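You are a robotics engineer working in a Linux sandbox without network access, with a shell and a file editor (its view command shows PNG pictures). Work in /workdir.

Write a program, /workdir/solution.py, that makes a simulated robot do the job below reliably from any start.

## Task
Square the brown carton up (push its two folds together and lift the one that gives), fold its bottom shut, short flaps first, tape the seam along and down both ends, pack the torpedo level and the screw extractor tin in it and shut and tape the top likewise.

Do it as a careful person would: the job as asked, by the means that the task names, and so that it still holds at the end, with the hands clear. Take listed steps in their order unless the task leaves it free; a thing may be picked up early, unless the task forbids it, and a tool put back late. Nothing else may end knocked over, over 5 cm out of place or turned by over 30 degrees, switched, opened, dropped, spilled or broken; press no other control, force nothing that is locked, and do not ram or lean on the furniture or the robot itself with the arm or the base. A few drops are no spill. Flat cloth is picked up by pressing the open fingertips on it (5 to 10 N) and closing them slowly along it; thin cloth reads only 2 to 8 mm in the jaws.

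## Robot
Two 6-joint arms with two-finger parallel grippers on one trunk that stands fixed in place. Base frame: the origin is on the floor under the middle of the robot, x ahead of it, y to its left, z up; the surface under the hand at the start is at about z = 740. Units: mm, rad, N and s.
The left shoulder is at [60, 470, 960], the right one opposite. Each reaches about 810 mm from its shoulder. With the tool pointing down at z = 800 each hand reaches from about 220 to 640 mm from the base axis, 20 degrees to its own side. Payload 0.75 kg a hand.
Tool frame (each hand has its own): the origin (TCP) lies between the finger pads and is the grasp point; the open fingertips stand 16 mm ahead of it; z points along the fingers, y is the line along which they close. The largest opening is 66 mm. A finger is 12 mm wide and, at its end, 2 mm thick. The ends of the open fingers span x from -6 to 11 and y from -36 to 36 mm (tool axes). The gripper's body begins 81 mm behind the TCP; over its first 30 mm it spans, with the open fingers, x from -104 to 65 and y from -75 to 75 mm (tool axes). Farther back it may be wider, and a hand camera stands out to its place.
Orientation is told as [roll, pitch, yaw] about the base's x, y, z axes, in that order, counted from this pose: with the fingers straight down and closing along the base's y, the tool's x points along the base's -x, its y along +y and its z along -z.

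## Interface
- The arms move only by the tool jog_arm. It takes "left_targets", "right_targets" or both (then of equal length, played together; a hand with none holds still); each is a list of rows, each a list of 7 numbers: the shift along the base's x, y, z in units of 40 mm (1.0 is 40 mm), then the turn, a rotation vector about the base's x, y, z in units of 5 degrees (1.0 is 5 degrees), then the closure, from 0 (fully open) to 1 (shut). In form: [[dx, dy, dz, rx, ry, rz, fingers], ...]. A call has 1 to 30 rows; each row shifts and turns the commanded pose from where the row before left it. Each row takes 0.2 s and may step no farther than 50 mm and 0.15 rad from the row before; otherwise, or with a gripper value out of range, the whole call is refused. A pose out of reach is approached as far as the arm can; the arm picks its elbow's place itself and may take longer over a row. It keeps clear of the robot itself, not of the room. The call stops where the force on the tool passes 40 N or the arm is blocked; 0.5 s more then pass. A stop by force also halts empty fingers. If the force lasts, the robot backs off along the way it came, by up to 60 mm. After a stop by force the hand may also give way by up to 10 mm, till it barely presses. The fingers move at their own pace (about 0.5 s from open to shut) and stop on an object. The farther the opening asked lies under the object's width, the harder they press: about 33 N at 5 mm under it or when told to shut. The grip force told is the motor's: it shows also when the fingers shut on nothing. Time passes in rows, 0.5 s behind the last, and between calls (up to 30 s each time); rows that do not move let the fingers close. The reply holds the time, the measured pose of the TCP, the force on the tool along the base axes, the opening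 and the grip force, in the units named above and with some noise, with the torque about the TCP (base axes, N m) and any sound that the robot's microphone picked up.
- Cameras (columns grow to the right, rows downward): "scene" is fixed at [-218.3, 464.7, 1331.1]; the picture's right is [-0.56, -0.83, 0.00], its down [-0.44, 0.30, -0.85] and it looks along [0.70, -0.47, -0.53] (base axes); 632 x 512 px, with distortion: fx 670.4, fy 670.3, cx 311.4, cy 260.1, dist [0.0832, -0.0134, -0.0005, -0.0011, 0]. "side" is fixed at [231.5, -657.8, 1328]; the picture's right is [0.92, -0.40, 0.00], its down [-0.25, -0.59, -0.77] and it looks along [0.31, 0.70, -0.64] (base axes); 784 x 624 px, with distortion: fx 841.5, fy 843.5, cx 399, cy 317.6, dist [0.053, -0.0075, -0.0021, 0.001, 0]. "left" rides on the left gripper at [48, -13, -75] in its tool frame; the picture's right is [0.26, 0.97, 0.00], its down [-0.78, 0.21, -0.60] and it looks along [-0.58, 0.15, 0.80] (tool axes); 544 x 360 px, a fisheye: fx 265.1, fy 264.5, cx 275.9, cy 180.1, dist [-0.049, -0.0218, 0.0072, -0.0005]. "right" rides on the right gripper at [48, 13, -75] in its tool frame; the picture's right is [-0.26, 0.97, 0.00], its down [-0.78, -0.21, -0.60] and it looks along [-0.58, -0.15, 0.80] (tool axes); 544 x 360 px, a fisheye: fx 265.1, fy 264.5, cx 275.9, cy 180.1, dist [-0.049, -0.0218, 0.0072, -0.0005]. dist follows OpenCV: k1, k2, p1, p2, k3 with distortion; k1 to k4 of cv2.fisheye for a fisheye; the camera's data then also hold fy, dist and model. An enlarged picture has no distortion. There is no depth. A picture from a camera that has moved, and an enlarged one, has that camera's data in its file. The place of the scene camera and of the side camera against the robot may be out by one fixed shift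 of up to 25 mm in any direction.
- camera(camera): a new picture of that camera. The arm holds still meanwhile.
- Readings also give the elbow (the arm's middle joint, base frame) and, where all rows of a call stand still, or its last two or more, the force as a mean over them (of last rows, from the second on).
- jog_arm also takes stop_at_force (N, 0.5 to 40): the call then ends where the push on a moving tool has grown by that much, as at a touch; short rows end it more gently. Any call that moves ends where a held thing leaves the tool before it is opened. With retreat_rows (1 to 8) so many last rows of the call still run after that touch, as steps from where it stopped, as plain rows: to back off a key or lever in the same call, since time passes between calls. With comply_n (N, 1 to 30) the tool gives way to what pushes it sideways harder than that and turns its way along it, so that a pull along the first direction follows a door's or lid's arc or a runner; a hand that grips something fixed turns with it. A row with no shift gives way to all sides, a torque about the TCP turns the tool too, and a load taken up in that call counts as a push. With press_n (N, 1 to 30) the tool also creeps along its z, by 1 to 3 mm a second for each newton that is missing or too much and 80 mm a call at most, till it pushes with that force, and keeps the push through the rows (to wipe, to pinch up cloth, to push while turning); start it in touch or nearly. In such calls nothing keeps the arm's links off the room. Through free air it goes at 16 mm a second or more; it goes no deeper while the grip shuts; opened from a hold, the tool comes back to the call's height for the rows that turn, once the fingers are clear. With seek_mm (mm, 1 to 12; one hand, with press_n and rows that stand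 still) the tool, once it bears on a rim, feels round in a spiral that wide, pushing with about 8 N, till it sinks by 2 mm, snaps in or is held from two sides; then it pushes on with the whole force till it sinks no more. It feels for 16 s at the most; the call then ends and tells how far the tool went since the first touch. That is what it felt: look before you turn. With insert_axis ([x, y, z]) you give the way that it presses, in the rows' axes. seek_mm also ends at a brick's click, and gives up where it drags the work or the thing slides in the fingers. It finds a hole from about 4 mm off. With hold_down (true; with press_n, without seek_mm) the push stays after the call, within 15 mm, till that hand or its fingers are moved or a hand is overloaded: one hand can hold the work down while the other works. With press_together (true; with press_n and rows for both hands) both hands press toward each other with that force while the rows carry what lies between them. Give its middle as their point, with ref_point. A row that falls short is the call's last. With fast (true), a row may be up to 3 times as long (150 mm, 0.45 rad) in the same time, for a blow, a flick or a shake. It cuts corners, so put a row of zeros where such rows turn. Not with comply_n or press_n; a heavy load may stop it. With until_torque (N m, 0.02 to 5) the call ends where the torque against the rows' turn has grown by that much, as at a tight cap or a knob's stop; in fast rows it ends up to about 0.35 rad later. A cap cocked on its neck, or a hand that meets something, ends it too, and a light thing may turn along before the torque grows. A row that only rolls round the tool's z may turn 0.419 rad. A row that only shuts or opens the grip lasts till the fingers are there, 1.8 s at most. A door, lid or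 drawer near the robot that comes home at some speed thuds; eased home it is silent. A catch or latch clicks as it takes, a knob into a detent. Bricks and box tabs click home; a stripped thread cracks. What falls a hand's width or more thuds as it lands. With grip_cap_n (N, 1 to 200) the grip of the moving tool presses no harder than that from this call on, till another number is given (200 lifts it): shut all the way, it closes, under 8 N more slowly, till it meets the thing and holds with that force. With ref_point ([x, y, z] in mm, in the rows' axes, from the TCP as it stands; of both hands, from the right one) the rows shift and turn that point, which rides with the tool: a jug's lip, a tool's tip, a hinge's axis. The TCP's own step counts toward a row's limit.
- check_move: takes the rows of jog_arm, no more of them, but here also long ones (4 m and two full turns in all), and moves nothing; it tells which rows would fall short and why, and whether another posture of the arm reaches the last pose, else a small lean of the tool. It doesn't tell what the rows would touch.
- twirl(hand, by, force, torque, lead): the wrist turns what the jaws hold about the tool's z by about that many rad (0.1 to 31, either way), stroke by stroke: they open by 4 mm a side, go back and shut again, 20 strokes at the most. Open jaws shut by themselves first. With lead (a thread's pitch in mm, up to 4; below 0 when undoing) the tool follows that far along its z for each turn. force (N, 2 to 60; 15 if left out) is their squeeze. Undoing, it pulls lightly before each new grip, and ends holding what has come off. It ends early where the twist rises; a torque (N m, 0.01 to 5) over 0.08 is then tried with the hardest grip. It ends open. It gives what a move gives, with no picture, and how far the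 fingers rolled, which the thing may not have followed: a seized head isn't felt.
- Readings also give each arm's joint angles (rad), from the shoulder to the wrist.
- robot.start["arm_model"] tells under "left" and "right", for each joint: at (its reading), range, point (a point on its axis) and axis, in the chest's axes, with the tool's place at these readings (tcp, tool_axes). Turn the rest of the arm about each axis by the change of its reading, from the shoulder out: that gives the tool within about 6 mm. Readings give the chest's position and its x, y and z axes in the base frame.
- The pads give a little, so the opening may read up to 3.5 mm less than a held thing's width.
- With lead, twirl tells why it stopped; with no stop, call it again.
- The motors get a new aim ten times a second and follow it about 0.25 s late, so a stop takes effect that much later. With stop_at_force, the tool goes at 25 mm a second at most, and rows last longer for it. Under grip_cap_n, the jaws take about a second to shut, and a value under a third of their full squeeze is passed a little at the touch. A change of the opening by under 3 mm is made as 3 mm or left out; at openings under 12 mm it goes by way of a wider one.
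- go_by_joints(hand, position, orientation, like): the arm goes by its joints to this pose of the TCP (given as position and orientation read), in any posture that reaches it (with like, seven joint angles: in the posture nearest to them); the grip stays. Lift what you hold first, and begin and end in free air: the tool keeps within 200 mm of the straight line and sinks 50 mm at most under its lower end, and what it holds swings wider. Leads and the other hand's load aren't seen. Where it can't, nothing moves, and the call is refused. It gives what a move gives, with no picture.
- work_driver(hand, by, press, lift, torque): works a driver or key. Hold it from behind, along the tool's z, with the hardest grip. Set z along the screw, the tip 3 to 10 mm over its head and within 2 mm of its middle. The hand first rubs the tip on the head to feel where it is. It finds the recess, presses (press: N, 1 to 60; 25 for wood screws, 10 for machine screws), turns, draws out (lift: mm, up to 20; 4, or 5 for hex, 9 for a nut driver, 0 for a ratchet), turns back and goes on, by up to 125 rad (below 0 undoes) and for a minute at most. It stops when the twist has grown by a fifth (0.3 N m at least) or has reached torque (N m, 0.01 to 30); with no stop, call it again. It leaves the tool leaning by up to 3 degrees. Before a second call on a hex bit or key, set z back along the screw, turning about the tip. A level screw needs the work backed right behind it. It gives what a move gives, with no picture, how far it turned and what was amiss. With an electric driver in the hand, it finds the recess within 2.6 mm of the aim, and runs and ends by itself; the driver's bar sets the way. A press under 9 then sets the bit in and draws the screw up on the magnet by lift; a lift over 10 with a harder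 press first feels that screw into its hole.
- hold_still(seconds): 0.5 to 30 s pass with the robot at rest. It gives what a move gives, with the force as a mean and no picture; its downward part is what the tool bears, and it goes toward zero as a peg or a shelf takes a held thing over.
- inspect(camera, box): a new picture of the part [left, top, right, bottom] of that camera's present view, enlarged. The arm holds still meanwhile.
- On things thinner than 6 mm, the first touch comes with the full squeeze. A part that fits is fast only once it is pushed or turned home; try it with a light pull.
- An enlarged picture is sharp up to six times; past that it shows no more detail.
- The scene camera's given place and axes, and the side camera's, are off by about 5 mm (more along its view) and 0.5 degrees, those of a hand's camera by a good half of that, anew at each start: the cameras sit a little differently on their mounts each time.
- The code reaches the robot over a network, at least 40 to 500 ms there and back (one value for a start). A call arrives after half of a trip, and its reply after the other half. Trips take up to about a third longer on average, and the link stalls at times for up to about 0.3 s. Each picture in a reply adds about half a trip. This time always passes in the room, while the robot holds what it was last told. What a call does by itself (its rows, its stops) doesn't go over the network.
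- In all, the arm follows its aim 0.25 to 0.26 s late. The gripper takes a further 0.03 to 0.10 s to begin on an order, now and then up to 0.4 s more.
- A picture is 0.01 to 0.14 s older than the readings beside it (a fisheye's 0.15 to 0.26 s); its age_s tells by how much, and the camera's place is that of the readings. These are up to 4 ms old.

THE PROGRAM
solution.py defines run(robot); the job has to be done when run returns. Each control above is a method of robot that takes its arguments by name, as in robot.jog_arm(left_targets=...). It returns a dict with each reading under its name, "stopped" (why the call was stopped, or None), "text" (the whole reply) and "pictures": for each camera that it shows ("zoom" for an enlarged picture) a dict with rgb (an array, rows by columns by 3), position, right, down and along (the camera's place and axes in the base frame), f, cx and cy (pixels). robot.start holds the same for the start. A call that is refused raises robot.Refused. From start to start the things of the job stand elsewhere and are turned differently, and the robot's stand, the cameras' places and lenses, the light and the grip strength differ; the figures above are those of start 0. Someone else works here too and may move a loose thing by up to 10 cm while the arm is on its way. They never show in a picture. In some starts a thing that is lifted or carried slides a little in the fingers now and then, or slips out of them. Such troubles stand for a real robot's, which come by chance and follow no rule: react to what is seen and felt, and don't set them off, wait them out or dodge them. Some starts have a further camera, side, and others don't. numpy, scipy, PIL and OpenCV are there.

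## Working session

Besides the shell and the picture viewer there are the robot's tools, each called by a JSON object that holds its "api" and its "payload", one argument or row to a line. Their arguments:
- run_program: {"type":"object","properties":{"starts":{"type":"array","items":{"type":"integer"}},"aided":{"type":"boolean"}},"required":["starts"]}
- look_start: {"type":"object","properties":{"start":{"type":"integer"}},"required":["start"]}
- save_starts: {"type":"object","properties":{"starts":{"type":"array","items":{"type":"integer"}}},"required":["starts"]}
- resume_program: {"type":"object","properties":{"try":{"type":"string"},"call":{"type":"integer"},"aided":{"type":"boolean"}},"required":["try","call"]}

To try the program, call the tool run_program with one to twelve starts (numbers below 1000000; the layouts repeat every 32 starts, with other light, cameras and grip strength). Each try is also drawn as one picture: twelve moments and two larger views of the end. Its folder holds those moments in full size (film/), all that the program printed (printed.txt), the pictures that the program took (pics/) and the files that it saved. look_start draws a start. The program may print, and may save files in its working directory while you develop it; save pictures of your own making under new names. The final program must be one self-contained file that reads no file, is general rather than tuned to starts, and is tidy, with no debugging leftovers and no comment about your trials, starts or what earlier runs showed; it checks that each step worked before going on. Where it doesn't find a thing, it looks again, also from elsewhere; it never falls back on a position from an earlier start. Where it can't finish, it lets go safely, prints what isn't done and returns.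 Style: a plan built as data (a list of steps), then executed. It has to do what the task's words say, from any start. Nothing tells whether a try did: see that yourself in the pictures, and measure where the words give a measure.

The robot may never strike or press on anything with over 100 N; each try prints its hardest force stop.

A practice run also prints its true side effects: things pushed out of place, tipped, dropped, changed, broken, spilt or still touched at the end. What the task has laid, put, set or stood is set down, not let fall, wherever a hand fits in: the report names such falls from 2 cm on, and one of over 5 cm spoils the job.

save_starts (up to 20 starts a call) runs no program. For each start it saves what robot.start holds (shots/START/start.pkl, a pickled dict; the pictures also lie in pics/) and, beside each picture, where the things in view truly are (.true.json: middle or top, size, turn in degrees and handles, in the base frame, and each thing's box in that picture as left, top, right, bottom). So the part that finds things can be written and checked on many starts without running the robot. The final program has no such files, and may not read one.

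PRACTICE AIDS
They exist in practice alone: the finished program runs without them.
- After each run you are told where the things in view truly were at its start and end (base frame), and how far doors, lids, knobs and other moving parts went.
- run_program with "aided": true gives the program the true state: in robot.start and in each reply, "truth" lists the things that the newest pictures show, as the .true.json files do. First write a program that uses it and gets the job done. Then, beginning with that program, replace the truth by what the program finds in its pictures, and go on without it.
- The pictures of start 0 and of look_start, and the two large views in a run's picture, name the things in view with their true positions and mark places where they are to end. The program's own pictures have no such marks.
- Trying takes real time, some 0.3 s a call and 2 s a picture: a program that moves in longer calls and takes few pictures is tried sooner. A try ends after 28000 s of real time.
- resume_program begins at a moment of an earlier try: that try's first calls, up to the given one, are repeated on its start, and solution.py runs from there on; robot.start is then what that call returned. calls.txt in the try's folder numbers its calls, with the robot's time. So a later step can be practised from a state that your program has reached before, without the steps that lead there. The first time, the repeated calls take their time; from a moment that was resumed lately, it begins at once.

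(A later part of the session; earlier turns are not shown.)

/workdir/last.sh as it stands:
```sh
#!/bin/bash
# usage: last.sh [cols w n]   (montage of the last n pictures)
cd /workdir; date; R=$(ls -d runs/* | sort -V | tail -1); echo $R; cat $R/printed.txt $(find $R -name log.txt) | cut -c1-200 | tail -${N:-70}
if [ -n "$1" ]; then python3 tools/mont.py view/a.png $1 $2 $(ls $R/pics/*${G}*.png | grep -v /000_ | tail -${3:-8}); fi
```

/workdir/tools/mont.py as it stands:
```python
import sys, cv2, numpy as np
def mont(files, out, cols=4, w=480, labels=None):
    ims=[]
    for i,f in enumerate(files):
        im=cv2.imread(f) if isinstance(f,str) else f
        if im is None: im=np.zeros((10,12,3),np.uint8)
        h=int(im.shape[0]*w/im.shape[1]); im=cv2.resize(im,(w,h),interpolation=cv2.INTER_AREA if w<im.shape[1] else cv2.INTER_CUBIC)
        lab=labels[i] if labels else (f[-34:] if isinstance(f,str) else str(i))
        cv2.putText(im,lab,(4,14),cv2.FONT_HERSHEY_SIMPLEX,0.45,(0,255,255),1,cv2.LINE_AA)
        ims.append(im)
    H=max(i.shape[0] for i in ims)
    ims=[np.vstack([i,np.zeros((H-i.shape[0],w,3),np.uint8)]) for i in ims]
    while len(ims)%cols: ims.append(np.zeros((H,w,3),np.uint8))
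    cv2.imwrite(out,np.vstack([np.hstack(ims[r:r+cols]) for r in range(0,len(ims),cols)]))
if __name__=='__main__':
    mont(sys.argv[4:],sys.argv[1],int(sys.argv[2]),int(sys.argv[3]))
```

{"api": "resume_program", "payload": {
  "try": "057_start19",
  "call": 90,
  "aided": true
}}

```text
start 19: the program ran to its end; ended at 338 s after 102 calls; force stops 0; side effects: pa carton back bottom is still touched; picture: runs/058_start19/film.png
truly, at the start (base frame, mm): brown carton middle [356.0, -142.0, 742.0], turned -91.0 degrees; torpedo level middle [343.0, 150.0, 759.0], turned -143.0 degrees; brown carton inside top [311.0, -141.0, 828.0], turned -91.0 degrees; screw extractor tin middle [520.0, 143.0, 755.0], turned -100.0 degrees; brown carton left wall middle [357.0, -106.0, 749.0], turned to 2.0 degrees (shut 90.0, open 0.0); brown carton left bottom flap middle [267.0, -105.0, 749.0], turned to 0.0 degrees (shut 90.0, open 0.0); brown carton front bottom flap middle [262.0, -140.0, 742.0], turned to 0.0 degrees (shut 90.0, open 0.0); brown carton left top flap middle [447.0, -108.0, 749.0], turned to 0.0 degrees (shut 90.0, open 0.0); brown carton front top flap middle [450.0, -143.0, 742.0], turned to 0.0 degrees (shut 90.0, open 0.0); brown carton back wall middle [353.0, -311.0, 752.0], turned to 178.0 degrees (shut 90.0, open 0.0); brown carton back bottom flap middle [259.0, -310.0, 752.0], turned to 0.0 degrees (shut 90.0, open 0.0); brown carton back top flap middle [447.0, -313.0, 752.0], turned to 0.0 degrees (shut 90.0, open 0.0); brown carton right wall middle [352.0, -347.0, 745.0], turned to 2.0 degrees (shut 90.0, open 0.0); brown carton right bottom flap middle [263.0, -345.0, 745.0], turned to -0.0 degrees (shut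 90.0, open 0.0); brown carton right top flap middle [442.0, -348.0, 745.0], turned to -0.0 degrees (shut 90.0, open 0.0)
truly, at the end (base frame, mm): brown carton middle [340.0, -186.0, 876.0], turned -31.0 degrees; torpedo level middle [338.0, 239.0, 759.0], turned 178.0 degrees; brown carton inside top [385.0, -112.0, 921.0], turned -31.0 degrees; screw extractor tin middle [532.0, 236.0, 755.0], turned -180.0 degrees; brown carton back bottom flap middle [412.0, -77.0, 927.0], turned to 90.3 degrees (shut 90.0, open 0.0); brown carton left bottom flap middle [319.0, -75.0, 923.0], turned to 90.0 degrees (shut 90.0, open 0.0); brown carton back wall middle [434.0, -40.0, 876.0], turned to 92.2 degrees (shut 90.0, open 0.0); brown carton left wall middle [282.0, -51.0, 876.0], turned to 87.8 degrees (shut 90.0, open 0.0); brown carton front bottom flap middle [358.0, -158.0, 954.0], turned to 51.0 degrees (shut 90.0, open 0.0); brown carton right bottom flap middle [456.0, -152.0, 923.0], turned to 90.0 degrees (shut 90.0, open 0.0); brown carton back top flap middle [434.0, -41.0, 783.0], turned to 0.6 degrees (shut 90.0, open 0.0); brown carton left top flap middle [282.0, -51.0, 786.0], turned to -0.0 degrees (shut 90.0, open 0.0); brown carton right wall middle [492.0, -175.0, 876.0], turned to 87.8 degrees (shut 90.0, open 0.0); brown carton front top flap middle [341.0, -186.0, 783.0], turned to 0.6 degrees (shut 90.0, open 0.0); brown carton right top flap middle [492.0, -175.0, 787.0], turned to -0.0 degrees (shut 90.0, open 0.0); red tape gun middle [516.0, -518.0, 769.0], turned 10.0 degrees
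truly, parts that move: brown carton left wall turns from 90 (shut) to 0 (open) degrees: 2 at the start, 2 to 135 on the way, 87.8 at the end; brown carton left bottom flap turns from 90 (shut) to 0 (open) degrees: 0 at the start, 0 to 151.1 on the way, 90 at the end; brown carton front bottom flap turns from 90 (shut) to 0 (open) degrees: 0 at the start, 0 to 90.7 on the way, 51 at the end; brown carton left top flap turns from 90 (shut) to 0 (open) degrees: 0 at the start, 0 to 0 on the way, -0 at the end; brown carton front top flap turns from 90 (shut) to 0 (open) degrees: 0 at the start, -7.5 to 4.6 on the way, 0.6 at the end; brown carton back wall turns from 90 (shut) to 0 (open) degrees: 178 at the start, 45 to 178 on the way, 92.2 at the end; brown carton back bottom flap turns from 90 (shut) to 0 (open) degrees: 0 at the start, -2.6 to 90.3 on the way, 90.3 at the end; brown carton back top flap turns from 90 (shut) to 0 (open) degrees: 0 at the start, -0.9 to 9.3 on the way, 0.6 at the end
```

```bash
cd /workdir; N=90 ./last.sh 4 480 16
```

```text
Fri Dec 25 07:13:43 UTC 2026
runs/058_start19
70 t=168/4 | l (408 79 936) e (8 3 3) (-1 -1 -1) F (-9 27 0) w 66.1 | r (406 -120 934) e (6 -4 2) (0 0 1) F (-11 -27 3) w 66.1 
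   carton (315 -24 876) yaw -90.0 tilt 90 wall 90.4 bottom LRFB 84 88 0 0 top LRFB 0 0 2 0
loose t=170/8 | l (401 84 934) e (1 -3 3) (-1 0 -1) F (10 -13 4) w 66.1 | r (400 -125 932) e (0 2 0) (0 1 1) F (7 10 1) w 66.1 
   carton (310 -23 876) yaw -90.0 tilt 90 wall 90.2 bottom LRFB 86 91 0 0 top LRFB 0 0 4 -1
deep t=172/11 | l (408 88 908) e (8 3 18) (-1 -2 0) F (5 0 18) w 66.1 | r (408 -127 910) e (8 -2 20) (1 -2 0) F (3 -2 21) w 66.1 
   carton (317 -23 876) yaw -90.0 tilt 90 wall 90.2 bottom LRFB 116 114 0 3 top LRFB 0 0 0 4
   TEXT ['stopped in row 6 (left hand): the held thing left the tool; the commanded pose is now the measured one']
pinch t=174/14 | l (409 99 906) e (9 -1 15) (-1 -2 1) F (0 -2 3) w 22.7 | r (409 -138 907) e (9 2 17) (2 -2 -1) F (3 2 4) w 22.7 
   carton (319 -21 876) yaw -90.0 tilt 90 wall 89.2 bottom LRFB 151 151 0 5 top LRFB 0 0 0 5
yawed t=187/29 | l (301 -70 934) e (-1 -3 3) (1 -1 0) F (-6 -4 10) w 66.1 | r (470 -165 933) e (3 -2 2) (0 2 0) F (14 -5 6) w 66.1 
   carton (335 -196 876) yaw -29.0 tilt 90 wall 89.4 bottom LRFB 88 89 0 1 top LRFB 0 0 2 0
   WARN {'left beyond': 12}
out t=191/34 | l (288 -57 1003) e (-3 4 -2) (-1 -1 0) F (3 -11 -2) w 66.1 | r (481 -168 999) e (2 1 -5) (0 1 1) F (-4 -2 -8) w 66.1 
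   carton (334 -191 876) yaw -29.0 tilt 90 wall 88.6 bottom LRFB 83 83 0 1 top LRFB 0 0 0 1
  check standing (384 -113 61 -1 0 110 0 83 1 -1 0 0) share 0.82 n 214 true (384 -114) 61
   carton (334 -191 876) yaw -29.0 tilt 90 wall 88.6 bottom LRFB 83 83 0 1 top LRFB 0 0 0 1
backstop t=204/48 | l (345 -24 932) e (-1 2 0) (0 0 0) F (-4 13 1) w 66.1 | r (312 -209 1064) e (-1 0 0) (0 0 0) F (-1 -1 2) w 0.0 
   carton (335 -193 876) yaw -29.0 tilt 90 wall 87.8 bottom LRFB 108 83 0 1 top LRFB 0 0 0 1
near flat t=210/57 | l (353 -20 930) e (7 6 -1) (0 0 1) F (3 6 2) w 66.1 | r (361 -149 949) e (-7 4 6) (2 1 0) F (2 0 34) w 0.0 
   carton (348 -185 876) yaw -28.0 tilt 90 wall 87.9 bottom LRFB 109 95 91 -1 top LRFB 0 0 -1 3
far flat t=217/67 | l (325 -74 948) e (4 4 5) (0 -1 0) F (4 -7 29) w 65.8 | r (361 -149 949) e (-6 4 6) (2 1 -1) F (2 0 33) w 0.0 
   carton (349 -185 876) yaw -28.0 tilt 90 wall 87.7 bottom LRFB 90 90 90 90 top LRFB 0 0 -2 3
off t=221/73 | l (324 -75 948) e (3 3 5) (-1 -1 0) F (3 -10 29) w 65.8 | r (477 -211 1049) e (1 2 -5) (0 0 0) F (-24 -8 -9) w 66.1 
   carton (348 -186 876) yaw -28.0 tilt 90 wall 87.7 bottom LRFB 90 90 90 90 top LRFB 0 0 0 2
above t=232/87 | r (472 -545 846) e (-5 3 3) (1 1 2) F (12 -3 -5) w 66.1 
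  check tape gun (658 -602) err (0 2) 0.3 22 0
gripped t=238/95 | r (479 -545 767) e (1 0 0) (0 0 0) F (-4 0 0) w 21.8 
     inhand (-1 5 0) (0 0 1) 
lifted t=241/99 | r (475 -547 836) e (-2 -1 -7) (0 1 0) F (-1 1 -11) w 22.1 
     inhand (-2 2 -42) (-1 14 1) 
up t=253/116 | r (566 -216 1158) e (-5 0 -3) (-1 0 0) F (-18 -4 -12) w 21.8 
     inhand (-1 1 -43) (-2 14 0) carton (10 -10) 1 true (26 -154 47) lean -4 [90.3, 90.3, -0.5, 1.8]
before t=257/123 | r (563 -211 1053) e (1 -1 1) (0 0 0) F (-15 -3 -8) w 21.8 
     inhand (0 1 -40) (-4 14 1) carton (10 -10) 1 true (30 -148 -59) lean -5 [90.3, 90.3, -0.5, 1.8]
(-125, -60, -5) t=259/131 | r (542 -204 1052) e (7 -8 0) (-1 -2 0) F (21 3 -3) w 22.1 
     inhand (1 5 -45) (1 15 2) carton (10 -10) 1 true (31 -136 -62) lean -1 [90.3, 90.3, -0.5, 1.8]
(-115, -60, -5) t=261/134 | r (535 -200 1052) e (8 -9 1) (-1 -2 0) F (23 2 -3) w 22.4 
     inhand (2 10 -46) (2 15 3) carton (10 -9) 1 true (31 -135 -63) lean 1 [90.3, 90.3, -0.5, 1.8]
(-115, -15, -5) t=263/139 | r (536 -196 1094) e (10 -5 -3) (-1 -2 0) F (3 -2 -13) w 22.4 
     inhand (1 10 -47) (2 15 3) carton (10 -9) 1 true (34 -136 -21) lean 1 [90.3, 90.3, -0.5, 1.8]
(-100, 6, -12) t=265/144 | r (544 -204 1120) e (11 -10 9) (-1 -4 -1) F (24 1 6) w 22.4 
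     inhand (3 12 -42) (-2 14 4) carton (10 -9) 1 true (29 -130 7) lean -4 [90.3, 90.3, -0.5, 1.7]
   TEXT ['heard: rip, snap']
(15, 6, -12) t=269/151 | r (433 -136 1122) e (1 3 12) (0 0 -1) F (15 7 5) w 21.8 
     inhand (4 -3 -29) (1 10 -1) carton (10 -9) 1 true (24 27 15) lean -13 [90.3, 90.3, -0.6, 1.8]
   TEXT ['heard: rip']
shifted t=276/164 | l (392 3 993) e (2 2 3) (1 3 0) F (-15 12 -3) w 66.1 | r (431 -136 1122) e (-1 3 12) (0 0 -1) F (8 4 1) w 21.8 
   carton (340 -187 876) yaw -31.0 tilt 90 wall 87.7 bottom LRFB 90 90 53 90 top LRFB 0 0 1 0 gun (433 -140 1067) 110.0 100
pressing t=280/172 | l (384 -32 947) e (-1 -3 8) (-1 0 0) F (-7 6 23) w 66.1 | r (431 -136 1122) e (-1 3 12) (0 0 -1) F (7 3 0) w 21.8 
   carton (340 -187 876) yaw -31.0 tilt 90 wall 87.7 bottom LRFB 90 90 53 90 top LRFB 0 0 1 0 gun (433 -140 1067) 110.0 100
(105, 6, -12) t=284/180 | r (365 -101 1129) e (11 -6 18) (0 -5 -1) F (16 2 8) w 22.1 
     inhand (6 5 -24) (0 9 2) carton (5 -7) -2 true (23 82 14) lean -6 [53.2, 90.3, 1.3, -0.0]
(118, 2, 55) t=291/190 | r (161 14 1072) e (-3 4 9) (-1 -1 2) F (3 -13 -4) w 21.8 
     inhand (2 -5 -26) (0 10 0) carton (6 -6) -1 true (22 129 8) lean 56 [53.2, 90.3, 0.6, 0.7]
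(122, -20, 60) t=293/195 | r (146 20 1038) e (-5 2 8) (0 0 2) F (-3 4 2) w 22.1 
     inhand (1 -11 -30) (-1 12 -2) carton (6 -6) -1 true (24 140 -22) lean 58 [53.2, 90.3, 0.6, 0.7]
(120, -60, 60) t=295/199 | r (146 18 999) e (-7 1 9) (0 0 2) F (-5 5 1) w 22.1 
     inhand (1 -12 -32) (-2 13 -2) carton (6 -6) -1 true (25 139 -61) lean 58 [53.2, 90.3, 0.6, 0.7]
(120, -60, 35) t=299/206 | r (198 -9 1050) e (-11 6 10) (1 0 2) F (-7 17 -2) w 22.1 
     inhand (2 -11 -32) (-1 13 -2) carton (6 -6) -1 true (27 149 -58) lean 32 [53.2, 90.3, 0.6, 0.7]
(120, -60, 20) t=301/211 | r (235 -29 1073) e (-15 8 19) (2 0 1) F (-8 14 3) w 22.4 
     inhand (2 -14 -29) (0 11 -3) carton (6 -6) -1 true (27 161 -47) lean 15 [54.0, 90.3, 0.6, 0.6]
(160, -60, 20) t=303/216 | r (214 -17 1062) e (-1 1 7) (-1 -1 1) F (0 -13 -8) w 22.4 
     inhand (1 -15 -31) (-2 12 -3) carton (6 -6) -1 true (21 178 -58) lean 17 [51.0, 90.3, 0.6, 0.6]
(165, 50, 20) t=306/222 | r (208 -9 1169) e (-2 6 5) (-1 -2 1) F (0 -4 -13) w 22.1 
     inhand (1 -13 -34) (1 12 -3) carton (6 -6) -1 true (28 185 50) lean 18 [51.0, 90.3, 0.6, 0.6]
above t=322/246 | r (462 -545 857) e (-17 0 15) (0 -1 -1) F (3 1 0) w 21.8 
     inhand (4 0 -31) (-5 12 0) 
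down t=325/251 | r (480 -543 768) e (1 1 3) (0 -1 0) F (-9 2 4) w 21.8 
     inhand (3 1 -3) (0 2 0) 
```

```bash
cd /workdir && ls && ls dev && wc -l dev/*.py && cat mk.sh logs.sh last.sh
```

```text
__pycache__
dev
last.sh
logs.sh
mk.sh
old
pics
runs
shots
solution.py
start0
tools
view
aid.py
base.py
c1.py
core.py
e1.py
m.py
mot.py
s1.py
s2.py
s3.py
s4.py
sight.py
x1.py
x2.py
x3.py
x4.py
x5.py
x6.py
x7.py
x8.py
  104 dev/aid.py
   78 dev/base.py
   30 dev/c1.py
  266 dev/core.py
   17 dev/e1.py
    7 dev/m.py
  125 dev/mot.py
   44 dev/s1.py
  186 dev/s2.py
  121 dev/s3.py
   94 dev/s4.py
  307 dev/sight.py
   34 dev/x1.py
   48 dev/x2.py
    5 dev/x3.py
   29 dev/x4.py
   11 dev/x5.py
   24 dev/x6.py
   26 dev/x7.py
   11 dev/x8.py
 1567 total
#!/bin/bash
# usage: [R=run C=call] mk.sh parts...
cd /workdir
S=$(python3 - <<PY
import glob,os
R,C='$R','$C'
if R:
    d=sorted(glob.glob(f'runs/{R}*'))[0]; t=[float(l.split()[1]) for l in open(d+'/calls.txt') if l.split()[0]==C][0]
    L=[l.split() for f in glob.glob(d+'/**/state.txt',recursive=True) for l in open(f)]
    L=[l for l in L if float(l[0])<=t+0.15]
    print(L[-1][1] if L else '')
PY
)
(cat dev/core.py dev/sight.py; echo "STATE='$S'"; cat dev/aid.py $(for f in "$@"; do echo dev/$f.py; done)) > solution.py; python3 tools/names.py; date; echo state ${#S}
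#!/bin/bash
# logs of all starts of the last call
cd /workdir; date; K=$(ls runs | sort -V | tail -1 | cut -d_ -f1)
for R in runs/${K}_*; do echo "== $R"; cat $R/printed.txt $(find $R -name log.txt) | grep -v "${X:-zzzz}" | grep "${G:-.}" | cut -c1-${W:-190} | tail -${N:-70}; done
#!/bin/bash
# usage: last.sh [cols w n]   (montage of the last n pictures)
cd /workdir; date; R=$(ls -d runs/* | sort -V | tail -1); echo $R; cat $R/printed.txt $(find $R -name log.txt) | cut -c1-200 | tail -${N:-70}
if [ -n "$1" ]; then python3 tools/mont.py view/a.png $1 $2 $(ls $R/pics/*${G}*.png | grep -v /000_ | tail -${3:-8}); fi
```

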